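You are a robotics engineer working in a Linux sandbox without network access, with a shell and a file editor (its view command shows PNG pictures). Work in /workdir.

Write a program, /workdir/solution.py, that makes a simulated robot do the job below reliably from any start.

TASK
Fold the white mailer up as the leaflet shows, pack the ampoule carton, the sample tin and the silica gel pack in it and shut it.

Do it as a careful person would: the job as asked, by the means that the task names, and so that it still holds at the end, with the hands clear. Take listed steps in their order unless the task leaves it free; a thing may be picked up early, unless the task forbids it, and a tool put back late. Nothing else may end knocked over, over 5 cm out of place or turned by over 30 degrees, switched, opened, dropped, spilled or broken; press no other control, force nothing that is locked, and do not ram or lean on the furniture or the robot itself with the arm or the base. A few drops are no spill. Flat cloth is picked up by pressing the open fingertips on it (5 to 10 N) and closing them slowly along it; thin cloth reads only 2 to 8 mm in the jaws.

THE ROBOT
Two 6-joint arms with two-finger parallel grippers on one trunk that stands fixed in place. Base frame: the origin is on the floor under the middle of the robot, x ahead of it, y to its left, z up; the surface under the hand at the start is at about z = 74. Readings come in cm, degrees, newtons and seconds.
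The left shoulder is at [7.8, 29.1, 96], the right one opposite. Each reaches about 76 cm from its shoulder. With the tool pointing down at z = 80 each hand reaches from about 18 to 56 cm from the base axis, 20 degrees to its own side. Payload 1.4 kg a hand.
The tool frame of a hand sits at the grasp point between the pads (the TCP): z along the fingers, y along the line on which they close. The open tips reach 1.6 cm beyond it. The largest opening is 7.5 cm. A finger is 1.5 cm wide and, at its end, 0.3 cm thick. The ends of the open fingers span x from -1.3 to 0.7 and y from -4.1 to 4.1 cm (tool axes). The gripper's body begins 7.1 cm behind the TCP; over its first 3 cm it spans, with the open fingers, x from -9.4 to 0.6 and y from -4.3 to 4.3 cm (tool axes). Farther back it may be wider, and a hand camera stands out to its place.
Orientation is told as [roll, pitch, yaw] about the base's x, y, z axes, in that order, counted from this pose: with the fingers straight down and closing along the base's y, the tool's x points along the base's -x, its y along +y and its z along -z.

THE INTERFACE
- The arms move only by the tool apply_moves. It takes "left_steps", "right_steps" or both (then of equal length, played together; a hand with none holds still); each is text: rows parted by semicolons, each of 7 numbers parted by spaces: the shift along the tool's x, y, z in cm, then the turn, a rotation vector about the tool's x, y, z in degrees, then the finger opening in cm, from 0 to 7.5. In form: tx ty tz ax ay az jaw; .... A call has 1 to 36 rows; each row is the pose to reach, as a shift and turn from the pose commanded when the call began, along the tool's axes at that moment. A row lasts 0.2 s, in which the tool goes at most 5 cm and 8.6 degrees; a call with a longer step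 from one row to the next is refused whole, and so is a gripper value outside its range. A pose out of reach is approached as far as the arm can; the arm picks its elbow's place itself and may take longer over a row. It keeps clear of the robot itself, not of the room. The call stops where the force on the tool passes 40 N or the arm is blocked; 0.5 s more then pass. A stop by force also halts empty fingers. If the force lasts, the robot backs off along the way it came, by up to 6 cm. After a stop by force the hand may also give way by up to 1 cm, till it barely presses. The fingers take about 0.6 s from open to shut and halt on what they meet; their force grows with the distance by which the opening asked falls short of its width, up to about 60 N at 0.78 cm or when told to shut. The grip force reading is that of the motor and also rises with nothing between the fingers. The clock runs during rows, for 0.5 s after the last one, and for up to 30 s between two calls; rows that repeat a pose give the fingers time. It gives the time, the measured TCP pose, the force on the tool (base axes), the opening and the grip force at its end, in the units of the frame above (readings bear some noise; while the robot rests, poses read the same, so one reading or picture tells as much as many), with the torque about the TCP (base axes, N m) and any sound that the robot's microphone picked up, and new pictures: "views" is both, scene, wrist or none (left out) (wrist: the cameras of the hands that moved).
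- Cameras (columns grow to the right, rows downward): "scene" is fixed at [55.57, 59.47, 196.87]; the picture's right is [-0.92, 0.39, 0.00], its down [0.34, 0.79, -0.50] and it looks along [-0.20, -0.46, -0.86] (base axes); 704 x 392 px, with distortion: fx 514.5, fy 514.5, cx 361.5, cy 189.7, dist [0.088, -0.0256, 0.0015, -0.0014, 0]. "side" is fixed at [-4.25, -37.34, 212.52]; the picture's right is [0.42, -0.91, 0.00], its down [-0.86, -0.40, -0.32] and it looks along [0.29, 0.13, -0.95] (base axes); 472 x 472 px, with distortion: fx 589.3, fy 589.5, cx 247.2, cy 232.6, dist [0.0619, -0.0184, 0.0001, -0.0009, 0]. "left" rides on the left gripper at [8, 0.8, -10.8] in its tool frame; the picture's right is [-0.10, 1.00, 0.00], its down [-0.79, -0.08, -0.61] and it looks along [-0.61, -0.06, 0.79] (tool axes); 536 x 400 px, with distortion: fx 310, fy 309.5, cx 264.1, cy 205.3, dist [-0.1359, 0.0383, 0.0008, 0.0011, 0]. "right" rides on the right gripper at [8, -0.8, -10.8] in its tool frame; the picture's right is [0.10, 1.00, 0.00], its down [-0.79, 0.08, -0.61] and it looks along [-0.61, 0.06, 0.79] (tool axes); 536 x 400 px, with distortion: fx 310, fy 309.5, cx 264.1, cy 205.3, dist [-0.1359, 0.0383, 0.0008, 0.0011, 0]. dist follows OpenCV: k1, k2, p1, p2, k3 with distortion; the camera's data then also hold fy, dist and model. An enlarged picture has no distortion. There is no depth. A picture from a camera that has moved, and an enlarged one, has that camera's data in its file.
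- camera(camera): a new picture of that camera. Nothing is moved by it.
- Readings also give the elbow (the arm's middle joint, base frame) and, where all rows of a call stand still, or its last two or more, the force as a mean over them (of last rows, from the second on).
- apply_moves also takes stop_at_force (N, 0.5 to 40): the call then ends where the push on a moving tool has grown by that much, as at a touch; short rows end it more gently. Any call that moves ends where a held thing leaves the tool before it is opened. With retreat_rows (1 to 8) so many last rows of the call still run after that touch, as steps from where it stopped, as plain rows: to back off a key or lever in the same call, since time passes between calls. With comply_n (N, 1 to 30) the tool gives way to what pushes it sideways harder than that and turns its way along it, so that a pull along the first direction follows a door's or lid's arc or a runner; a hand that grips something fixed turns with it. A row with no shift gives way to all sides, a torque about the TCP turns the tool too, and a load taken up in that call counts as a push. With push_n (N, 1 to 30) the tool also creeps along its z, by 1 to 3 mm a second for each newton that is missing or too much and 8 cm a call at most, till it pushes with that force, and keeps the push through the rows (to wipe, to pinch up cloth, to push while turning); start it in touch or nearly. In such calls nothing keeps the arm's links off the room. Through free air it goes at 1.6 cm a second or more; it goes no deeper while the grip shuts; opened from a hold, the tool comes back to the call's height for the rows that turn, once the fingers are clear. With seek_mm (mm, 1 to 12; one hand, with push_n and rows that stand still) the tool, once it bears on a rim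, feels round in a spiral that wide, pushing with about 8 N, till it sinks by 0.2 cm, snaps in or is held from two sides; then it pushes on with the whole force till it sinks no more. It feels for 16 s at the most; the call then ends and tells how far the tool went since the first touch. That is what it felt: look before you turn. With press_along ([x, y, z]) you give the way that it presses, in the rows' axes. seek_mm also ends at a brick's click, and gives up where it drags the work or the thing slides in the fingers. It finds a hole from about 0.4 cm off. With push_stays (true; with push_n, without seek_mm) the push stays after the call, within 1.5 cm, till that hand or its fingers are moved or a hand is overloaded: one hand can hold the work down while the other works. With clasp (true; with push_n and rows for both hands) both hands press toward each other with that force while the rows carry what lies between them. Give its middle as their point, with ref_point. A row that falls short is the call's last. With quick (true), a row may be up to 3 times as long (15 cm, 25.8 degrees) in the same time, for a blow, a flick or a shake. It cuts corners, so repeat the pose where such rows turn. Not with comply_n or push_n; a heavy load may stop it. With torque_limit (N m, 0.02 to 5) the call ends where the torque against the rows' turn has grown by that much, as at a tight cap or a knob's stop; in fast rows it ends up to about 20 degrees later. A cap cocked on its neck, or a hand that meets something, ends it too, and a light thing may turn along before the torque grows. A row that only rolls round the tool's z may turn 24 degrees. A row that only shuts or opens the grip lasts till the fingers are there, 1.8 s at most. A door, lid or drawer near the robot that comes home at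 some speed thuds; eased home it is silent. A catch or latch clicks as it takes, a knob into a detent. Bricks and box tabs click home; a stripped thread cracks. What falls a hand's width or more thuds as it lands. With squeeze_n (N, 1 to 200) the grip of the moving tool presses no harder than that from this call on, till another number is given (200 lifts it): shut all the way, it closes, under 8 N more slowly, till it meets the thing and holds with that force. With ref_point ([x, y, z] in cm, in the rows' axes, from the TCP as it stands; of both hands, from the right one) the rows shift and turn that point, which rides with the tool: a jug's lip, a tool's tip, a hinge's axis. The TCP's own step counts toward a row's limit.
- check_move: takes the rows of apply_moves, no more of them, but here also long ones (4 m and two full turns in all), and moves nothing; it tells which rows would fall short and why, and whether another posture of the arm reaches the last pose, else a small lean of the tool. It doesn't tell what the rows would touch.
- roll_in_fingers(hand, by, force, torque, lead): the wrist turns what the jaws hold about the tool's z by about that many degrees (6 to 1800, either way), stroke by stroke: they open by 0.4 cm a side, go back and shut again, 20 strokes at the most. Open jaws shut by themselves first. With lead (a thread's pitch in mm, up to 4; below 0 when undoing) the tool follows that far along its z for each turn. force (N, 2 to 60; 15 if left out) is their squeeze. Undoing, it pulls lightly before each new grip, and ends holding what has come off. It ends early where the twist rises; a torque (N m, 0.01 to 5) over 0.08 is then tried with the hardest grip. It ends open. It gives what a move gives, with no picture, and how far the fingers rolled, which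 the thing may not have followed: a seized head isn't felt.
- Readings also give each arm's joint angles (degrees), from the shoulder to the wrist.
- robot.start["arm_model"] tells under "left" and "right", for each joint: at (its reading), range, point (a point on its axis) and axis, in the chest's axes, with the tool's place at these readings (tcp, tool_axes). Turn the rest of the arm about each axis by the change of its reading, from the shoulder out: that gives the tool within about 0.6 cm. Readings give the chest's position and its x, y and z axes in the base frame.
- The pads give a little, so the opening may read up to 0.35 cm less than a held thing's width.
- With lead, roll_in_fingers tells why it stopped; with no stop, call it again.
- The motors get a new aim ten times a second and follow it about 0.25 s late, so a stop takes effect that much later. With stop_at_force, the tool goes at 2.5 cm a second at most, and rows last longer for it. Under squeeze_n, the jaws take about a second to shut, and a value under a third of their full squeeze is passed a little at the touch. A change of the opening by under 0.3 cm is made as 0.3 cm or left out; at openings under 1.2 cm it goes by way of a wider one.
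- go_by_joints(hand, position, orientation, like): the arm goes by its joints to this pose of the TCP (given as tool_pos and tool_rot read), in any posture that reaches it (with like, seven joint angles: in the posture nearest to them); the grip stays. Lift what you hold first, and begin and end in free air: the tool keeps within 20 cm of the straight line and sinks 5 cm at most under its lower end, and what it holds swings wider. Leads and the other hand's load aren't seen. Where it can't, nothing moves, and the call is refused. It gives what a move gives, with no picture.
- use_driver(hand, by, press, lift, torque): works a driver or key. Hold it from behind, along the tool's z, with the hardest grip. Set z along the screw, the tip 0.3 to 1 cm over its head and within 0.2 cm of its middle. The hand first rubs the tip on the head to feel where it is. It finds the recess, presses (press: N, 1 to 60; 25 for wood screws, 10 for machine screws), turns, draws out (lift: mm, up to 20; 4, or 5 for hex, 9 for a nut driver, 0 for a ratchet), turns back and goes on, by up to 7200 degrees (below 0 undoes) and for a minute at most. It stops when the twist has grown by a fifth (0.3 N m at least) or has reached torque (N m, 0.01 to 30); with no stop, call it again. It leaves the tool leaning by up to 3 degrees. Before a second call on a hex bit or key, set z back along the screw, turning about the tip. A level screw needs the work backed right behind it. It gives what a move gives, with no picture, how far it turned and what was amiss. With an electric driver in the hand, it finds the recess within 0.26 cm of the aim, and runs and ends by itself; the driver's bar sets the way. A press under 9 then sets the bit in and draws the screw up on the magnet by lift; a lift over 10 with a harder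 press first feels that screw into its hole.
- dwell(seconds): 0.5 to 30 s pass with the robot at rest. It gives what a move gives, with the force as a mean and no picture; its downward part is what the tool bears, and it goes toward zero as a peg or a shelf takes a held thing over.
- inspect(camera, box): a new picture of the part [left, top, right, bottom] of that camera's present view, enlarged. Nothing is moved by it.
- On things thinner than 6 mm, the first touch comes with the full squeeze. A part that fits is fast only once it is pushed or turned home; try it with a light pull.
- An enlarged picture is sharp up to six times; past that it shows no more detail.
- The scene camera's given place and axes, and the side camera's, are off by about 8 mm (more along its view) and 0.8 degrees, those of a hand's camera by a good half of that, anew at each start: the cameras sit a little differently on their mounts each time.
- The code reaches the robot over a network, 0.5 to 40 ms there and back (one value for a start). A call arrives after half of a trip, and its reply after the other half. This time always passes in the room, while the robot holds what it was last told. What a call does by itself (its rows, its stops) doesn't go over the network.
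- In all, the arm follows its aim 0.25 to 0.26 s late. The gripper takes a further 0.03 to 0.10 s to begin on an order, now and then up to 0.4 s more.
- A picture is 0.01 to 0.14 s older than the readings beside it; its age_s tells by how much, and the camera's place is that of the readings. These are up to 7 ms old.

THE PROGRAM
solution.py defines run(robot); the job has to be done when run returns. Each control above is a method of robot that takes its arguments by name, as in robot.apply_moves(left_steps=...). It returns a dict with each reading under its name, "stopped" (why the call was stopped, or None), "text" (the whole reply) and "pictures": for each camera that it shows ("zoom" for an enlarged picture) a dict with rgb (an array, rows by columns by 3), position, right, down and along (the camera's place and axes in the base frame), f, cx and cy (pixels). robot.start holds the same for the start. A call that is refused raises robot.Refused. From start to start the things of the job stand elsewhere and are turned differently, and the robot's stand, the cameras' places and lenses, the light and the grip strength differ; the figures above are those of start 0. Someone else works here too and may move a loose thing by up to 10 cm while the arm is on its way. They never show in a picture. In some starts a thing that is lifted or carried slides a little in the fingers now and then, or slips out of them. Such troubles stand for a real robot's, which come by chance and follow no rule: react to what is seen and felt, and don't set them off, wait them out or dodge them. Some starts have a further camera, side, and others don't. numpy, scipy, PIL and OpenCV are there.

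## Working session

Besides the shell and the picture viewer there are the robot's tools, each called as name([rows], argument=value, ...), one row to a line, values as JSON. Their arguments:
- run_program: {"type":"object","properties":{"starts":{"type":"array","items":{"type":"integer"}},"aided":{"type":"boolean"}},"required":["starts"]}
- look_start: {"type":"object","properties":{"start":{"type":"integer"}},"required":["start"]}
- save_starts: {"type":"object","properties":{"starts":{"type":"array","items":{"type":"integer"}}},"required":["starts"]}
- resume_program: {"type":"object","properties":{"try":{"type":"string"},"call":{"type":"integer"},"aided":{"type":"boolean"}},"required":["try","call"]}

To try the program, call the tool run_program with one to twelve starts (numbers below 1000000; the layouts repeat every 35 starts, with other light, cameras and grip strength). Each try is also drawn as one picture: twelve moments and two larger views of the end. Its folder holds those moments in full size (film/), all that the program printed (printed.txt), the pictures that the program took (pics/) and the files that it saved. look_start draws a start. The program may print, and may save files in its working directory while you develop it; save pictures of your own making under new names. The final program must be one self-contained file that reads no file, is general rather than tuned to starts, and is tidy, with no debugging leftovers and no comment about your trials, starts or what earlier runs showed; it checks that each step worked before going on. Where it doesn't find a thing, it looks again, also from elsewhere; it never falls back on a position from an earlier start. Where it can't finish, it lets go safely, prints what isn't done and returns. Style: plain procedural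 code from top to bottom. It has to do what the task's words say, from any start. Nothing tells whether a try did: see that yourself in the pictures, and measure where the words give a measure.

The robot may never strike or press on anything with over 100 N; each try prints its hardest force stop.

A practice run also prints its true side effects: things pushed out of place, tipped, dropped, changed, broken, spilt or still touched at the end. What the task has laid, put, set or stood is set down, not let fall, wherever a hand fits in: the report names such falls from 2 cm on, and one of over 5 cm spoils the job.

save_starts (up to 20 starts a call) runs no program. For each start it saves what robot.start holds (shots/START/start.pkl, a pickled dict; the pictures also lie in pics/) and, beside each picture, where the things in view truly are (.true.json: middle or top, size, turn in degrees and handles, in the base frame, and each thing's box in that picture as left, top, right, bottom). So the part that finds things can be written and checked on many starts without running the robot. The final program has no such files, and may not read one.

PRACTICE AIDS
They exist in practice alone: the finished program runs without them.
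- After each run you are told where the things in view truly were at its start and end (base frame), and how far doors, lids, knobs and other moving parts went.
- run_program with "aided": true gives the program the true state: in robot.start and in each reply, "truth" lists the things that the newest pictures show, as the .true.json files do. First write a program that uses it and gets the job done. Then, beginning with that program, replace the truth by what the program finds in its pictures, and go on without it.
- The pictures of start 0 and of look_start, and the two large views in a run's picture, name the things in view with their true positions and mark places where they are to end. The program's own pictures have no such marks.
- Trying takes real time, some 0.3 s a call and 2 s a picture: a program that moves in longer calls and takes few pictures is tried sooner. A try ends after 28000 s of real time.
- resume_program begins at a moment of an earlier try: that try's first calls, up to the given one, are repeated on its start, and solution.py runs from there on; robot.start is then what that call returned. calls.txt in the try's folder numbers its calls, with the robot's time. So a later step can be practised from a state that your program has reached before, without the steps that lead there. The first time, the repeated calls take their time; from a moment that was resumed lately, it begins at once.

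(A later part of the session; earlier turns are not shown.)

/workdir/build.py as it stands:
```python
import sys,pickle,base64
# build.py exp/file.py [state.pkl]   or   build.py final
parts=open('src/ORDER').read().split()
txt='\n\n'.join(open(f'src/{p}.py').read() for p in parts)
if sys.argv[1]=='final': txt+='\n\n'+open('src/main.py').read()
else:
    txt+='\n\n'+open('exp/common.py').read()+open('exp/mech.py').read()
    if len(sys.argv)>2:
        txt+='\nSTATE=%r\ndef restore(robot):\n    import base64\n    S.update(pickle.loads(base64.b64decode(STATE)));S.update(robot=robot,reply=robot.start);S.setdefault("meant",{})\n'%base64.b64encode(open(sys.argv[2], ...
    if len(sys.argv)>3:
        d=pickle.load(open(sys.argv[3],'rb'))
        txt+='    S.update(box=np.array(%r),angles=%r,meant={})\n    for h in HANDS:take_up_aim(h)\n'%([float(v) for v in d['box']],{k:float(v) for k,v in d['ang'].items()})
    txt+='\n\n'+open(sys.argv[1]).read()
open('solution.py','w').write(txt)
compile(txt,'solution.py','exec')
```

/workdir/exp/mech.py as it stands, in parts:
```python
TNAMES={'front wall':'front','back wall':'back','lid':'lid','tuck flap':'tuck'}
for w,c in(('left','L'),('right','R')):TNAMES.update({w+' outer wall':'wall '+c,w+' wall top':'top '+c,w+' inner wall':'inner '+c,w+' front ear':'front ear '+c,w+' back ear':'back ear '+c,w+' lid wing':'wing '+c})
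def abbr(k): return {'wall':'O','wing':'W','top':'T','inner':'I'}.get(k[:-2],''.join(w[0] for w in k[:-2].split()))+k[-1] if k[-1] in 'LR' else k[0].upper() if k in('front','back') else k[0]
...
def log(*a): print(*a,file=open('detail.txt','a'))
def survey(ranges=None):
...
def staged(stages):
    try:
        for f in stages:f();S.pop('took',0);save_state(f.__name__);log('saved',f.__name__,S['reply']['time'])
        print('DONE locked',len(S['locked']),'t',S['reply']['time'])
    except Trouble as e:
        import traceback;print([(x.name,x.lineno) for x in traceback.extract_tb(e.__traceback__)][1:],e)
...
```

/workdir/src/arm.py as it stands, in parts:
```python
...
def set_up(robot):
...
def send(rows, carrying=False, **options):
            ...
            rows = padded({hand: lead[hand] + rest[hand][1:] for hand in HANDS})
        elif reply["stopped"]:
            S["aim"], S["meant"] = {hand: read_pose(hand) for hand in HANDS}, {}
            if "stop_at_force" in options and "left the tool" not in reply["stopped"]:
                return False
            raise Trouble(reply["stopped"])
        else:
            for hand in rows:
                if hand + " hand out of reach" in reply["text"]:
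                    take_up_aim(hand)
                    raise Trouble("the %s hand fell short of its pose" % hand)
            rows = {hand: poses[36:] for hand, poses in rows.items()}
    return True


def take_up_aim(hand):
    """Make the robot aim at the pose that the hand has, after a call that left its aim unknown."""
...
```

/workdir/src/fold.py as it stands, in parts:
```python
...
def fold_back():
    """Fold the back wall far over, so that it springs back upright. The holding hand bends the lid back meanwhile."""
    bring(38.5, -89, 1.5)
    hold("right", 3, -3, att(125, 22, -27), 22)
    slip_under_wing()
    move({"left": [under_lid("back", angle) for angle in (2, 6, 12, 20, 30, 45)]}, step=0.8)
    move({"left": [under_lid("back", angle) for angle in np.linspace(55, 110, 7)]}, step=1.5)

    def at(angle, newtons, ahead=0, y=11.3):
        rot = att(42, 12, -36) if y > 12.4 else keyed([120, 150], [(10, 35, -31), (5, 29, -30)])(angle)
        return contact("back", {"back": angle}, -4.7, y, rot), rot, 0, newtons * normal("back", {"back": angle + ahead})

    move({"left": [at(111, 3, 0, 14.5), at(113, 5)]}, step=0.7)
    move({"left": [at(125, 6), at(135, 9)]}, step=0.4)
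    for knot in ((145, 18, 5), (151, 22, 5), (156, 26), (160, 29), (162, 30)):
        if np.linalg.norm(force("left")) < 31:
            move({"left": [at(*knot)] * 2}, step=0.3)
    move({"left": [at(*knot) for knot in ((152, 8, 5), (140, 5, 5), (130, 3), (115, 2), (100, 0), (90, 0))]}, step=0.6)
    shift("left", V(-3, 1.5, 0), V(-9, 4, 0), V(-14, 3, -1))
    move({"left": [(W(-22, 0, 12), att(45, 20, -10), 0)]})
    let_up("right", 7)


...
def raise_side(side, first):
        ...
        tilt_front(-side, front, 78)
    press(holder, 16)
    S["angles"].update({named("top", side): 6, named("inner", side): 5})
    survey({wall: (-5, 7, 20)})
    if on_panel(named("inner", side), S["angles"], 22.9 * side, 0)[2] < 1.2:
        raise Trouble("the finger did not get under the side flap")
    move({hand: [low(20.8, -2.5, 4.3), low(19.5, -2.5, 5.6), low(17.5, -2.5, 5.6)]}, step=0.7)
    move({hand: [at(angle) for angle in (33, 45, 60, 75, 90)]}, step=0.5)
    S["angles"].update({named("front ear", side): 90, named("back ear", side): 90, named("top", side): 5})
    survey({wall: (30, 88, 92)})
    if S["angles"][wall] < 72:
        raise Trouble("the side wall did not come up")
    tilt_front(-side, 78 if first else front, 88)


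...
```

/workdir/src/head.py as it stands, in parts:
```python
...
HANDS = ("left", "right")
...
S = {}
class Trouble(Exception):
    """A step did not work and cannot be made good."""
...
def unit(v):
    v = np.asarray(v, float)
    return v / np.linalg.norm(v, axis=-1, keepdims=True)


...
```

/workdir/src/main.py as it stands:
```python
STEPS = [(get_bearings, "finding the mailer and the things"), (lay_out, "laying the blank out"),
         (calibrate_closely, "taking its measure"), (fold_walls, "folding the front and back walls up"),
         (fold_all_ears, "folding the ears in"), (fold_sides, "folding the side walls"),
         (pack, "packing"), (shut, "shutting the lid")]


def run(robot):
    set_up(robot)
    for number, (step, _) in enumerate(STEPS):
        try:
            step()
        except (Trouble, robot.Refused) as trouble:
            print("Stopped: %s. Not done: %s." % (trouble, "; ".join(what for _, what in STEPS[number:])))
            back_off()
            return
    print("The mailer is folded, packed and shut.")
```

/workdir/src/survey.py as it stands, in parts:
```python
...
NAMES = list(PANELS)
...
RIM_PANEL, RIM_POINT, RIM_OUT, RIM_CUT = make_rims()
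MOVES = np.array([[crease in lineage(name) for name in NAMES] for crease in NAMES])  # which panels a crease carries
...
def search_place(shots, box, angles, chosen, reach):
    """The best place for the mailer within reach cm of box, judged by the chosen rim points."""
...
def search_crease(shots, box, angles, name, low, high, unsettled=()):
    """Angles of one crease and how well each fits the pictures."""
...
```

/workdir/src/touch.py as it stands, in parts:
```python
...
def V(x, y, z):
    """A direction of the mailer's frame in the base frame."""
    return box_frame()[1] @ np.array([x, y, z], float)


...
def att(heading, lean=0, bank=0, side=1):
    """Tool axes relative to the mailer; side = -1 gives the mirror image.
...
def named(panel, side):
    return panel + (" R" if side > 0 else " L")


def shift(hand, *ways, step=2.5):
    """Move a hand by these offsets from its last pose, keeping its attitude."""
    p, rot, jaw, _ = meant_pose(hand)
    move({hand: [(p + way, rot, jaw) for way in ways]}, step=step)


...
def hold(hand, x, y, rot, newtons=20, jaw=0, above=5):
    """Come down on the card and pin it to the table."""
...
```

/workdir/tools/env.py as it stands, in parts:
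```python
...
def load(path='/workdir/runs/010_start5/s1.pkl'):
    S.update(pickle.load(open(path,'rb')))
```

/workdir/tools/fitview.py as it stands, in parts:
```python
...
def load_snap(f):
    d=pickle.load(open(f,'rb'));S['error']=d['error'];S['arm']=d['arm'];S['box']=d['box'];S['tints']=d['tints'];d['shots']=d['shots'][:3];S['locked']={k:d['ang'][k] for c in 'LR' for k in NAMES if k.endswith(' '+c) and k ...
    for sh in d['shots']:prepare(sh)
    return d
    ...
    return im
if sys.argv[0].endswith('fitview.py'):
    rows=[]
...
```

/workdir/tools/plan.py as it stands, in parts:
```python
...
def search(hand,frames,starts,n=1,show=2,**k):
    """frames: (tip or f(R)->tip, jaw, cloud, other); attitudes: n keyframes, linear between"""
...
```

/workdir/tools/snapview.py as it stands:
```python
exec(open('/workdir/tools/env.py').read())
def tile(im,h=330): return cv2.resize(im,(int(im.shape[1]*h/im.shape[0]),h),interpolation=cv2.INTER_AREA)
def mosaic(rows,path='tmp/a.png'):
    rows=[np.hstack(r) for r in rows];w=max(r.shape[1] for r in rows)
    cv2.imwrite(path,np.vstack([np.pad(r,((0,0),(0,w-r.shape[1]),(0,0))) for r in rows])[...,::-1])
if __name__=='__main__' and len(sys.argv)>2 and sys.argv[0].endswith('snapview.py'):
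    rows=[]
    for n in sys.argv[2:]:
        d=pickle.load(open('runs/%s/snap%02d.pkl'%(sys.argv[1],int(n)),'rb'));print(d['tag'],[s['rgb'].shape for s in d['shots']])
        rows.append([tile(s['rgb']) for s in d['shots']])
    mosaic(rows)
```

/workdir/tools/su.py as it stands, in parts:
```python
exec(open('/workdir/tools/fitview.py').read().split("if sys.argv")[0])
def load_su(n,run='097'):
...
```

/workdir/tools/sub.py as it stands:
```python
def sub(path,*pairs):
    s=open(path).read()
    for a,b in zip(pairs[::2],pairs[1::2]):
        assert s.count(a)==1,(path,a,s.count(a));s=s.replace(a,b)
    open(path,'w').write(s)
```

View /workdir/tmp/a.png

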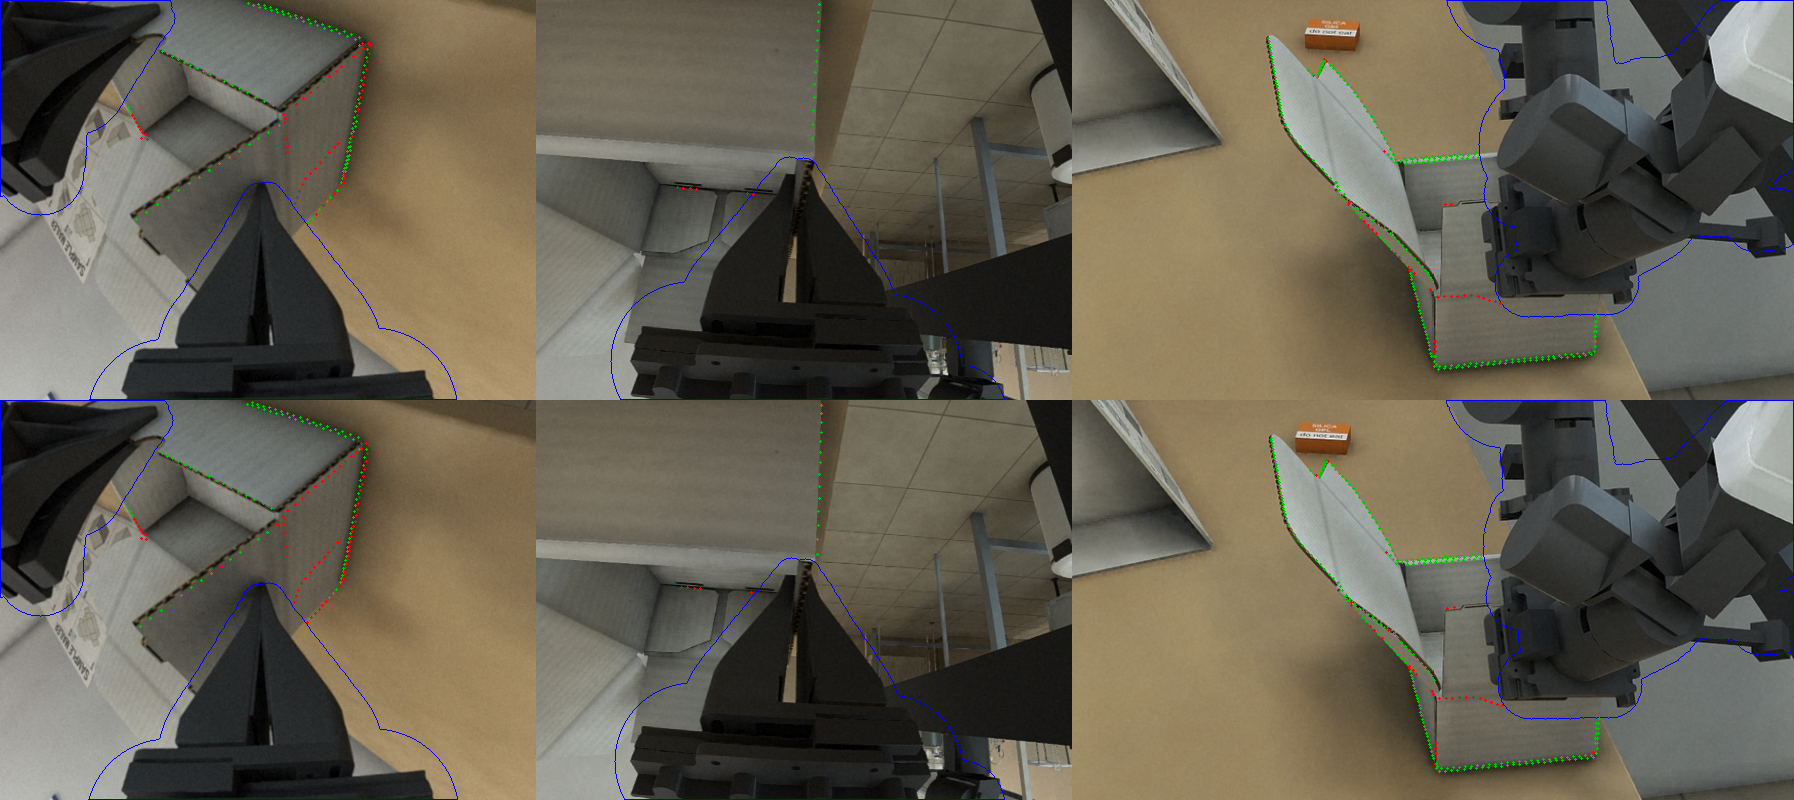

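```bash
cd /workdir; cat > tmp/sc.py <<'E'
exec(open('/workdir/tools/fitview.py').read().split("if sys.argv")[0])
import glob
for f in sorted(glob.glob('runs/1[01]*_start*/snap*.pkl')):
    d=pickle.load(open(f,'rb'))
    if not d['ranges'] or list(d['ranges'].values())[0]!=(30,88,92):continue
    d=load_snap(f);w=list(d['ranges'])[0];c=w[-1]
    ang={**d['olda'],w:88}
    out=[]
    for cov in (0,1):
        if cov:S['locked'].update({'front ear '+c:89.5,'back ear '+c:89.5})
        box=search_place(d['shots'],d['old'],ang,~MOVES[NAMES.index(w)][RIM_PANEL],1.5)
        box=search_place(d['shots'],box,ang,~MOVES[NAMES.index(w)][RIM_PANEL],.52)
        t,s=search_crease(d['shots'],box,ang,w,0,92)
        hi=t>80
        out.append('%d: %.0f vs %.0f@%d'%(t[hi][s[hi].argmax()],s[hi].max(),s[t<75].max(),t[t<75][s[t<75].argmax()]))
    print(f[5:],w,round(d['ang'][w]),out,flush=True)
E
python3 tmp/sc.py
```

```text
100_start5/snap28.pkl wall R 92 ['87: 57 vs 54@65', '90: 81 vs 65@72']
100_start5/snap33.pkl wall L 90 ['90: 43 vs 35@67', '90: 44 vs 34@67']
100_start8/snap29.pkl wall R 89 ['90: 82 vs 61@62', '90: 91 vs 68@62']
100_start8/snap34.pkl wall L 90 ['90: 87 vs 60@62', '90: 82 vs 57@62']
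103_start105/snap37.pkl wall R 92 ['90: 72 vs 75@62', '90: 69 vs 69@62']
103_start105/snap42.pkl wall L 90 ['90: 66 vs 62@62', '90: 68 vs 59@62']
108_start105/snap33.pkl wall R 91 ['90: 100 vs 72@60', '90: 101 vs 68@60']
108_start105/snap38.pkl wall L 89 ['87: 36 vs 38@62', '90: 37 vs 37@62']
108_start106/snap31.pkl wall R 91 ['90: 74 vs 69@65', '90: 70 vs 63@65']
108_start106/snap36.pkl wall L 90 ['90: 81 vs 63@62', '90: 85 vs 65@62']
108_start107/snap38.pkl wall R 91 ['90: 112 vs 80@65', '90: 109 vs 77@65']
108_start107/snap43.pkl wall L 90 ['90: 81 vs 71@62', '90: 84 vs 71@62']
108_start113/snap33.pkl wall R 90 ['90: 96 vs 65@62', '90: 97 vs 64@65']
108_start113/snap40.pkl wall L 90 ['87: 26 vs 36@70', '90: 27 vs 37@70']
108_start113/snap45.pkl wall L 91 ['87: 47 vs 60@70', '90: 47 vs 59@62']
108_start113/snap50.pkl wall L 91 ['87: 50 vs 64@70', '87: 46 vs 60@62']
108_start115/snap49.pkl wall R 91 ['90: 104 vs 73@62', '90: 103 vs 70@65']
108_start115/snap54.pkl wall L 90 ['90: 68 vs 56@60', '90: 71 vs 55@60']
108_start131/snap39.pkl wall R 91 ['90: 89 vs 62@62', '90: 85 vs 65@62']
108_start131/snap44.pkl wall L 90 ['90: 88 vs 54@65', '90: 82 vs 49@67']
110_start106/snap32.pkl wall R 92 ['90: 117 vs 94@62', '90: 115 vs 92@65']
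110_start106/snap37.pkl wall L 90 ['90: 59 vs 44@62', '90: 30 vs 34@65']
110_start109/snap32.pkl wall R 91 ['90: 110 vs 80@62', '90: 109 vs 81@65']
110_start109/snap37.pkl wall L 90 ['90: 83 vs 81@65', '90: 85 vs 78@65']
110_start110/snap31.pkl wall R 91 ['90: 77 vs 74@65', '90: 77 vs 76@65']
110_start110/snap36.pkl wall L 90 ['90: 45 vs 39@60', '90: 49 vs 36@60']
110_start113/snap34.pkl wall R 91 ['90: 91 vs 62@62', '90: 90 vs 60@62']
110_start113/snap39.pkl wall L 90 ['87: 72 vs 82@65', '90: 73 vs 80@65']
110_start113/snap44.pkl wall L 90 ['90: 94 vs 84@62', '90: 91 vs 81@62']
110_start113/snap49.pkl wall L 90 ['90: 94 vs 89@62', '90: 97 vs 90@62']
110_start114/snap32.pkl wall R 92 ['90: 123 vs 92@65', '90: 108 vs 92@65']
110_start114/snap37.pkl wall L 90 ['90: 73 vs 76@62', '90: 74 vs 74@62']
110_start116/snap32.pkl wall R 91 ['90: 72 vs 65@62', '90: 70 vs 61@62']
110_start116/snap37.pkl wall L 90 ['90: 34 vs 39@65', '90: 36 vs 37@65']
110_start116/snap42.pkl wall L 90 ['90: 96 vs 74@62', '90: 100 vs 75@65']
110_start117/snap33.pkl wall R 91 ['90: 82 vs 73@65', '90: 98 vs 71@65']
110_start117/snap38.pkl wall L 90 ['87: 7 vs 19@70', '90: 8 vs 7@65']
110_start117/snap43.pkl wall L 90 ['90: 21 vs 36@70', '90: 21 vs 35@70']
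110_start117/snap48.pkl wall L 90 ['90: 43 vs 38@65', '90: 44 vs 38@65']
```

```bash
cd /workdir; cat > tmp/ed.py <<'E'
exec(open('tools/sub.py').read())
sub('src/fold.py','''    S["angles"].update({named("front ear", side): 90, named("back ear", side): 90, named("top", side): 5})
    survey({wall: (30, 88, 92)})
    if S["angles"][wall] < 72:
        raise Trouble("the side wall did not come up")
''','''    S["angles"].update({wall: 90, named("front ear", side): 90, named("back ear", side): 90, named("top", side): 6})
    survey()
''')
sub('src/arm.py','''                if hand + " hand out of reach" in reply["text"]:
                    take_up_aim(hand)
                    raise Trouble("the %s hand fell short of its pose" % hand)
''','''                short = re.search(hand + " hand out of reach.*", reply["text"])
                if short:
                    take_up_aim(hand)
                    raise Trouble(short.group())
''')
E
python3 tmp/ed.py; cat >> exp/mech.py <<'E'
def audit(rows):
    w={h:S['aim'][h][0]+S['aim'][h][1]@(-4.4,0,-16) for h in HANDS};out=[]
    for h in rows:
        o=HANDS[h=='left'];d=S['aim'][h][1].T@unit(w[o]-w[h])
        t=S['robot'].check_move(**{h+'_steps':';'.join('%.2f %.2f %.2f 0 0 0 %.2f'%(*(k*d),np.clip(S['jaw'][h],0,7.5)) for k in (1,2,3,4))})['text']
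        m=re.search(r'[^\n]*(short|meet)[^\n]*',t)
        if m:out.append('AUDIT %s dist %.1f %s'%(h,np.linalg.norm(w[o]-w[h]),m.group()[:200]))
    if out:log([(f.function,f.lineno) for f in inspect.stack()[2:7] if f.function not in('move','send')][:2],*out)
_send=send
def send(rows,**k):
    r=_send(rows,**k)
    if S.get('audit') and 'box' in S:audit(rows)
    return r
E
cat > exp/aud.py <<'E'
def run(robot):
    set_up(robot);S['verbose']=0
    staged([get_bearings,lay_out]);S['audit']=1;S['slow']=0
    staged([calibrate_closely,fold_walls,fold_all_ears,fold_sides,pack,shut])
E
cat exp/common.py; python3 build.py exp/aud.py
```

```text
import pickle, time
np.set_printoptions(precision=2, suppress=True, linewidth=160)
def truth(reply=None):
    return {t['name'].replace('white mailer ',''):t for t in (reply or S['reply']).get('truth',[])}
def true_box(T):
    m=T['white mailer'];c=np.array(m['centre']);a0=m['yaw'];es=[0];ws=[20]
    for k,t in T.items():
        if 'outer wall' in k:
            d=np.array(t['pivot'])-c; sg=1 if 'right' in k else -1
            es.append(wrap(np.degrees(np.arctan2(sg*d[1],sg*d[0]))-a0));ws.append(d@d)
    return np.r_[c[:2],a0+np.average(es,weights=ws)]
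def report(tag,cam=None):
    r=S['robot'].camera(camera='scene') if cam else S['reply']
    T=truth(r); m=T.get('white mailer',{})
    print('#',tag,'t',S['reply']['time'],m.get('centre'),m.get('yaw'),m.get('tilt'),{k:round(t['now']) for k,t in T.items() if abs(t.get('now',0))>0.6})
    return T
def extra():
    for l in S['reply']['text'].split('\n'):
        if not l.startswith(('left_','right_','time','chest','head','left joints','right joints')): print('   >>',l)
def save_state(name):
    pickle.dump({k:v for k,v in S.items() if k not in('robot','reply','took','shots')}|{'sightings':[{k:v for k,v in s.items() if k not in('rgb','white','hidden','tint','light')}|{'rgb':np.zeros((400,536,0))} for s in S['sightings']]},open(name+'.pkl','wb'))
def angs(*names):
    T=truth(); m=T.get('white mailer',{})
    return [T[n]['now'] if n in T else None for n in names],m.get('centre'),m.get('yaw'),m.get('tilt')
def zoom(tag,c=(0,2,4),r=20,cams=('scene','side')):
    ims=[]
    for cam in cams:
        key='cam_'+cam
        if key not in S: S[key]=look(cam)
        sh=S[key];P=W(*c);u=project(sh,P)[0];k=r*sh['f'][0]/np.linalg.norm(P-sh['pose'][0])
        h,w=sh['rgb'].shape[:2]
        rep=S['robot'].inspect(camera=cam,box=[int(max(0,u[0]-k)),int(max(0,u[1]-k)),int(min(w,u[0]+k)),int(min(h,u[1]+k))])
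        im=rep['pictures']['zoom']['rgb'];ims.append(cv2.resize(im,(int(500*im.shape[1]/im.shape[0]),500),interpolation=cv2.INTER_AREA))
    cv2.imwrite('z_%s.png'%tag,np.hstack(ims)[...,::-1])
def show(tag,*names):
    a=angs(*names);print('  ',tag,*[x for h in HANDS for x in(h[0],B(tip_pose(h)[0]).round(1),(np.array(S['reply'][h+'_contact_force'])@box_frame()[1]).round().astype(int))],*['-' if v is None else round(v) for v in a[0]],'|',*(a[1] or [])[:2],a[2],a[3] or '')
def guarded(f):
    def run(robot):
        restore(robot);S['strict']=True
        try: f()
        except Trouble as e:
            import traceback;print([(x.name,x.lineno) for x in traceback.extract_tb(e.__traceback__)],e);show('end');report('end','side');zoom('end',(0,0,4),22)
    return run
def mark(name): save_state(name);print('saved',name,'t',S['reply']['time'])
def peek(hand,tag,c,r):
    sh=look(hand);P=W(*c);u=project(sh,P)[0];k=r*sh['f'][0]/np.linalg.norm(P-sh['pose'][0]);h,w=sh['rgb'].shape[:2]
    rep=S['robot'].inspect(camera=hand,box=[int(max(0,u[0]-k)),int(max(0,u[1]-k)),int(min(w,u[0]+k)),int(min(h,u[1]+k))])
    cv2.imwrite('z_%s.png'%tag,rep['pictures']['zoom']['rgb'][...,::-1])
```

run_program(starts=[108], aided=true)

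```text
start 108: the program ran to its end; ended at 286 s after 278 calls; force stops 0; side effects: none; picture: runs/111_start108/film.png
truly, at the start (base frame, cm): white mailer middle [40.8, 3.2, 74.1], turned -106.0 degrees; ampoule carton middle [58.6, 25.2, 74.8], turned 49.0 degrees; white mailer inside top [41.2, 3.1, 74.3], turned -106.0 degrees; sample tin middle [36.6, 25.4, 74.8], turned -91.0 degrees; silica gel pack middle [53.1, -31.8, 74.8], turned -75.0 degrees; white mailer left front ear middle [35.2, 16.8, 74.1], turned to -0.0 degrees (shut 90.0, open 0.0); white mailer left inner wall middle [46.1, 22.2, 74.1], turned to 0.0 degrees (shut 90.0, open 0.0); white mailer left wall top middle [45.1, 18.8, 74.1], turned to 0.0 degrees (shut 90.0, open 0.0); white mailer left outer wall middle [44.2, 15.3, 74.1], turned to -0.0 degrees (shut 90.0, open 0.0); white mailer right wall top middle [36.4, -12.4, 74.1], turned to 0.0 degrees (shut 90.0, open 0.0); white mailer right inner wall middle [35.5, -15.8, 74.1], turned to 0.0 degrees (shut 90.0, open 0.0); white mailer right front ear middle [29.0, -5.6, 74.1], turned to -0.0 degrees (shut 90.0, open 0.0); white mailer right outer wall middle [37.4, -9.0, 74.1], turned to -0.0 degrees (shut 90.0, open 0.0); white mailer front wall middle [32.0, 5.6, 74.1], turned to 0.0 degrees (shut 90.0, open 0.0); white mailer right back ear middle [46.3, -10.5, 74.1], turned to 0.0 degrees (shut 90.0, open 0.0); white mailer left back ear middle [52.6, 11.9, 74.1], turned to 0.0 degrees (shut 90.0, open 0.0)
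truly, at the end (base frame, cm): white mailer middle [38.9, 3.2, 74.2], turned -90.0 degrees; ampoule carton middle [36.8, 35.5, 74.8], turned 0.0 degrees; white mailer inside top [39.3, 3.2, 74.3], turned -90.0 degrees; sample tin middle [37.6, 42.6, 74.8], turned -93.0 degrees; silica gel pack middle [53.1, -31.8, 74.8], turned -75.0 degrees; white mailer right inner wall middle [39.1, -16.5, 74.2], turned to -0.0 degrees (shut 90.0, open 0.0); white mailer left inner wall middle [38.8, 22.9, 74.2], turned to -0.0 degrees (shut 90.0, open 0.0); white mailer right wall top middle [39.0, -13.0, 74.2], turned to 0.2 degrees (shut 90.0, open 0.0); white mailer left wall top middle [38.8, 19.4, 74.2], turned to 0.0 degrees (shut 90.0, open 0.0); white mailer left front ear middle [30.0, 14.8, 75.1], turned to 0.1 degrees (shut 90.0, open 0.0); white mailer right front ear middle [30.1, -8.5, 75.1], turned to 0.1 degrees (shut 90.0, open 0.0); white mailer right outer wall middle [39.0, -9.4, 74.2], turned to -0.0 degrees (shut 90.0, open 0.0); white mailer left outer wall middle [38.9, 15.8, 74.2], turned to 0.0 degrees (shut 90.0, open 0.0); white mailer right back ear middle [48.0, -8.4, 74.2], turned to 0.1 degrees (shut 90.0, open 0.0); white mailer left back ear middle [47.9, 14.9, 74.2], turned to 0.1 degrees (shut 90.0, open 0.0); white mailer front wall middle [30.0, 3.2, 75.1], turned to 17.0 degrees (shut 90.0, open 0.0)
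truly, parts that move: white mailer left front ear turns from 90 (shut) to 0 (open) degrees: -0 at the start, -0 to 0.1 on the way, 0.1 at the end; white mailer left inner wall turns from 90 (shut) to 0 (open) degrees: 0 at the start, 0 to 0 on the way, -0 at the end; white mailer left wall top turns from 90 (shut) to 0 (open) degrees: 0 at the start, 0 to 0 on the way, 0 at the end; white mailer left outer wall turns from 90 (shut) to 0 (open) degrees: -0 at the start, -0 to 2.2 on the way, 0 at the end; white mailer right wall top turns from 90 (shut) to 0 (open) degrees: 0 at the start, 0 to 0.2 on the way, 0.2 at the end; white mailer right inner wall turns from 90 (shut) to 0 (open) degrees: 0 at the start, 0 to 0 on the way, -0 at the end; white mailer right front ear turns from 90 (shut) to 0 (open) degrees: -0 at the start, -0 to 0.1 on the way, 0.1 at the end; white mailer right outer wall turns from 90 (shut) to 0 (open) degrees: -0 at the start, -0 to 2.4 on the way, -0 at the end
DONE locked 0 t 101.8
folding the back wall: right hand out of reach, approached as far as the arm can: row 7 (row 7: the arm would meet the other arm; short by 0.8 cm and 2.0 degrees)
folding the back wall: right hand out of reach, approached as far as the arm can: row 7 (row 7: the arm would meet the other arm; short by 0.8 cm and 2.0 degrees)
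folding the back wall: right hand out of reach, approached as far as the arm can: row 7 (row 7: the arm would meet the other arm; short by 0.8 cm and 2.0 degrees)
folding the back wall: right hand out of reach, approached as far as the arm can: row 7 (row 7: the arm would meet the other arm; short by 0.8 cm and 2.0 degrees)
[('fold_walls', 2077), ('until', 2071)] folding the back wall did not succeed
```

```bash
cd /workdir; grep -A1 AUDIT runs/111_start108/detail.txt | cut -c1-330 | head -30; grep TROUBLE runs/111_start108/detail.txt | head -2; grep -n "fold_back" runs/110_start1{06,09,10,11}/trace.txt | grep -m8 "hold" | cut -c1-200
```

```text
[('swing', 347), ('calibrate_closely', 1217)] AUDIT left dist 25.6 left hand would fall short: row 3, 4 (row 3: joint 4 at its end (1 is at the shoulder); short by 0.6 cm and 0.0 degrees; no clear posture reaches the last pose from here; it does with the tool turned 
[('swing', 347), ('calibrate_closely', 1217)] AUDIT right dist 28.1 right hand would fall short: row 2, 3, 4 (row 2: joint 4 at its end (1 is at the shoulder); short by 1.1 cm and 0.0 degrees; no clear posture reaches the last pose from here; it does with the tool tur
   add_sightings t128 [4 3 1] of 8 off [ 0.13 -0.77  0.  ] misfit [0.1 0.4 1.  0.4 1.  0.9 1.  0.5 0.9 0.9 1.  0.7 0.8 0.9 1.3 1.2 0.1]
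--
[('set_jaw', 639), ('back_off', 720)] AUDIT right dist 22.3 right hand would fall short: row 1, 2, 3, 4 (row 1: the arm would meet the other arm; short by 0.9 cm and 0.0 degrees; no clear posture reaches the last pose from here; it does with the tool turned by
12 fold_walls t244 [ 39.1   2.6 -89.7] 752/927 B0 l0 beL0 beR0  [0.05 0.06 0.08] {'F': 17} 0
--
[('set_jaw', 639), ('back_off', 720)] AUDIT right dist 22.4 right hand would fall short: row 1, 2, 3, 4 (row 1: the arm would meet the other arm; short by 0.9 cm and 0.0 degrees; no clear posture reaches the last pose from here; it does with the tool turned by
14 fold_walls t272 [ 39.1   2.6 -89.7] 749/925 B0 l0 beL0 beR0  [0.05 0.06 0.08] {'F': 17} 0
--
[('set_jaw', 639), ('back_off', 720)] AUDIT right dist 22.5 right hand would fall short: row 1, 2, 3, 4 (row 1: the arm would meet the other arm; short by 0.6 cm and 0.0 degrees; no clear posture reaches the last pose from here; it does with the tool turned by
15 fold_walls t286 [ 39.1   2.6 -89.7] 750/920 B0 l0 beL0 beR0  [0.05 0.06 0.08] {'F': 17} 0
TROUBLE t 234.2 [('send', 2242), ('swing', 347), ('hold', 663), ('fold_back', 1553)] [] {'left': (array([-18.1,  -4. ,  15.9]), array([ 0.5, -0.7,  0.4])), 'right': (array([ 3.7, -3.1,  8.5]), array([-0.2,  0.1,  0.1]))}
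TROUBLE t 248.3 [('send', 2242), ('swing', 347), ('hold', 663), ('fold_back', 1553)] [] {'left': (array([-17.9,  -4.1,  16. ]), array([0.2, 0.7, 0.1])), 'right': (array([ 3.7, -2.9,  8.7]), array([-0.4, -1. , -0.7]))}
runs/110_start106/trace.txt:68:203 hold:664/fold_back:1552 L(-18.4,-5.4,16.0|1,1,-0|7.5,0) R(3.0,-3.1,1.6|2,-1,1|0.0,41) d 0.1,0.1,-0.2  F17 
runs/110_start106/trace.txt:69:205 hold:665/fold_back:1552 L(-18.4,-5.4,16.0|0,-0,0|7.5,0) R(3.1,-3.1,0.4|0,-3,12|0.0,42) d 0.1,0.1,-0.2  F17 
runs/110_start109/trace.txt:66:193 hold:664/fold_back:1552 L(-18.4,-6.2,15.9|-0,1,0|7.5,0) R(2.9,-3.0,1.6|-0,0,1|0.0,35) d 0.2,0.0,-0.4  F17 
runs/110_start109/trace.txt:67:195 hold:665/fold_back:1552 L(-18.5,-6.3,15.9|-1,1,0|7.5,0) R(3.0,-3.1,0.5|-1,-1,9|0.0,35) d 0.2,0.0,-0.4  F17 
runs/110_start110/trace.txt:63:181 hold:664/fold_back:1552 L(-18.2,-4.8,15.9|1,1,-0|7.5,0) R(3.0,-3.0,1.6|0,-0,1|0.0,40) d 0.0,0.1,0.2  F16 
runs/110_start110/trace.txt:64:183 hold:665/fold_back:1552 L(-18.2,-4.8,15.9|0,0,-1|7.5,0) R(3.0,-3.1,0.4|-1,-2,10|0.0,40) d 0.0,0.1,0.2  F16 
runs/110_start111/trace.txt:97:280 hold:664/fold_back:1552 L(-18.2,-4.7,16.2|1,2,1|7.5,0) R(2.9,-3.1,8.2|1,0,-0|0.0,46) d 0.1,-0.0,0.1  F16 TROUBLE the right hand fell short of its pose
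runs/110_start111/trace.txt:105:297 hold:664/fold_back:1552 L(-17.9,-4.0,15.9|-1,-1,0|7.5,0) R(3.4,-3.0,8.4|-0,1,1|0.0,46) d 0.1,-0.0,0.1  F16 TROUBLE the right hand fell short of its pose
```

```bash
cd /workdir; cat > tmp/ed.py <<'E'
exec(open('tools/sub.py').read())
sub('src/fold.py','''    hold("right", 3, -3, att(125, 22, -27), 22)
''','''    shift("left", V(-6, 3, 0))
    hold("right", 3, -3, att(125, 22, -27), 22)
''')
sub('exp/mech.py',"r'[^\\n]*(short|meet)[^\\n]*'","r'row [^(]*\\([^)]*meet[^)]*\\)'")
E
python3 tmp/ed.py; grep -n "meet" exp/mech.py; python3 build.py exp/aud.py; grep -h work_place runs/1*/detail.txt | cut -c1-60 | sort | uniq -c | sort -k6 | head -40
```

```text
74:        m=re.search(r'row [^(]*\([^)]*meet[^)]*\)',t)
      1    work_place t25 (array([ 38.3,   0. , -85.5]), array([ 16.
      2    work_place t24 (array([ 38.3,   0. , -85.5]), array([ 16.
      1    work_place t25 (array([ 38.3,   0. , -85.5]), array([ 20.
      2    work_place t26 (array([ 38.3,   0. , -85.5]), array([ 20.
      2    work_place t25 (array([ 38.3,   0. , -85.5]), array([ 24.
      1    work_place t24 (array([ 40.3,   0. , -85.5]), array([ 30.
      1    work_place t25 (array([ 40.3,   0. , -85.5]), array([ 30.
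      1    work_place t25 (array([ 40.8,   0. , -85.5]), array([ 30.
      1    work_place t26 (array([ 40.3,   0. , -85.5]), array([ 30.
      1    work_place t24 (array([ 40.3,   2.5, -85.5]), array([ 30.
      1    work_place t25 (array([ 38.3,   3. , -85.5]), array([ 15.
      1    work_place t25 (array([ 38.3,   3.5, -85.5]), array([ 16.
      1    work_place t24 (array([ 38.3,   4. , -85.5]), array([ 26.
      1    work_place t25 (array([ 38.3,   7. , -85.5]), array([ 21.
      2    work_place t25 (array([ 38.3,  -3. , -85.5]), array([ 25.
```

run_program(starts=[108], aided=true)

```text
start 108: the program ran to its end; ended at 696 s after 770 calls; force stops 0; side effects: none; picture: runs/112_start108/film.png
truly, at the start (base frame, cm): white mailer middle [40.8, 3.2, 74.1], turned -106.0 degrees; ampoule carton middle [58.6, 25.2, 74.8], turned 49.0 degrees; white mailer inside top [41.2, 3.1, 74.3], turned -106.0 degrees; sample tin middle [36.6, 25.4, 74.8], turned -91.0 degrees; silica gel pack middle [53.1, -31.8, 74.8], turned -75.0 degrees; white mailer left front ear middle [35.2, 16.8, 74.1], turned to -0.0 degrees (shut 90.0, open 0.0); white mailer left inner wall middle [46.1, 22.2, 74.1], turned to 0.0 degrees (shut 90.0, open 0.0); white mailer left wall top middle [45.1, 18.8, 74.1], turned to 0.0 degrees (shut 90.0, open 0.0); white mailer left outer wall middle [44.2, 15.3, 74.1], turned to -0.0 degrees (shut 90.0, open 0.0); white mailer right wall top middle [36.4, -12.4, 74.1], turned to 0.0 degrees (shut 90.0, open 0.0); white mailer right inner wall middle [35.5, -15.8, 74.1], turned to 0.0 degrees (shut 90.0, open 0.0); white mailer right front ear middle [29.0, -5.6, 74.1], turned to -0.0 degrees (shut 90.0, open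 0.0); white mailer right outer wall middle [37.4, -9.0, 74.1], turned to -0.0 degrees (shut 90.0, open 0.0); white mailer front wall middle [32.0, 5.6, 74.1], turned to 0.0 degrees (shut 90.0, open 0.0); white mailer right back ear middle [46.3, -10.5, 74.1], turned to 0.0 degrees (shut 90.0, open 0.0); white mailer left back ear middle [52.6, 11.9, 74.1], turned to 0.0 degrees (shut 90.0, open 0.0)
truly, at the end (base frame, cm): white mailer middle [35.2, 3.7, 74.1], turned -90.0 degrees; ampoule carton middle [36.4, 35.6, 74.8], turned 2.0 degrees; white mailer inside top [35.6, 3.7, 74.3], turned -90.0 degrees; sample tin middle [36.7, 43.6, 74.8], turned -91.0 degrees; silica gel pack middle [53.1, -31.8, 74.8], turned -75.0 degrees; white mailer left inner wall middle [35.2, 14.3, 81.3], turned to 72.0 degrees (shut 90.0, open 0.0); white mailer left wall top middle [35.1, 17.2, 79.5], turned to 31.0 degrees (shut 90.0, open 0.0); white mailer right inner wall middle [35.3, -8.1, 80.8], turned to 68.8 degrees (shut 90.0, open 0.0); white mailer right wall top middle [35.3, -10.7, 78.7], turned to 36.4 degrees (shut 90.0, open 0.0); white mailer left lid wing middle [45.9, 14.2, 85.2], turned to 24.0 degrees (shut 90.0, open 0.0); white mailer left outer wall middle [35.2, 15.1, 76.7], turned to 50.9 degrees (shut 90.0, open 0.0); white mailer left front ear middle [31.5, 13.0, 77.5], turned to 81.5 degrees (shut 90.0, open 0.0); white mailer left back ear middle [39.2, 13.3, 77.7], turned to 77.4 degrees (shut 90.0, open 0.0); white mailer right outer wall middle [35.3, -8.1, 76.3], turned to 40.2 degrees (shut 90.0, open 0.0); white mailer right front ear middle [31.6, -5.7, 77.5], turned to 81.3 degrees (shut 90.0, open 0.0); white mailer right lid wing middle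 [46.7, -6.9, 84.5], turned to 1.0 degrees (shut 90.0, open 0.0)
truly, parts that move: white mailer left front ear turns from 90 (shut) to 0 (open) degrees: -0 at the start, -76.4 to 152.1 on the way, 81.5 at the end; white mailer left inner wall turns from 90 (shut) to 0 (open) degrees: 0 at the start, 0 to 123.7 on the way, 72 at the end; white mailer left wall top turns from 90 (shut) to 0 (open) degrees: 0 at the start, 0 to 59.5 on the way, 31 at the end; white mailer left outer wall turns from 90 (shut) to 0 (open) degrees: -0 at the start, -0.2 to 90.5 on the way, 50.9 at the end; white mailer right wall top turns from 90 (shut) to 0 (open) degrees: 0 at the start, 0 to 69 on the way, 36.4 at the end; white mailer right inner wall turns from 90 (shut) to 0 (open) degrees: 0 at the start, 0 to 118.2 on the way, 68.8 at the end; white mailer right front ear turns from 90 (shut) to 0 (open) degrees: -0 at the start, -76.4 to 156.3 on the way, 81.3 at the end; white mailer right outer wall turns from 90 (shut) to 0 (open) degrees: -0 at the start, -0 to 91.2 on the way, 40.2 at the end
DONE locked 0 t 113.4
36 fold_sides t597 [ 35.4   2.2 -91.4] 408/751 OR90 IR90 TR81(true 38) IR90(true 70) OR90(true 51) feR90(true 82) beR90(true 79) 
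37 pinch/drag t602 [ 35.3   2.3 -91.4] 399/613  feR89(true 82) IR90(true 70) TR81(true 38) OR89(true 51) beR89(true 79) 
43 fold_sides t680 [ 38.2   2.  -91.3] 368/480 OL90 IL4 ERR [ 2.8 -1.  -1.6] IL4(true 72) TL81(true 31) IR90(true 69) TR80(true 36) OL90(true 51) feL90(true 82) beL89(true 77) OR90(true 40) feR89(true 81) FAILED
folding the left side: the mailer is not where it was and cannot be made out
44 fold_sides t692 [ 38.2   2.  -91.3] 368/480 OL90 IL4 ERR [ 2.8 -1.  -1.6] IL4(true 72) TL81(true 31) IR90(true 69) TR80(true 36) OL90(true 51) feL90(true 82) beL89(true 77) OR90(true 40) feR89(true 81) FAILED
[('fold_sides', 2098), ('until', 2070), ('take_stock', 696), ('survey', 2177), ('survey', 992)] the mailer is not where it was and cannot be made out
```

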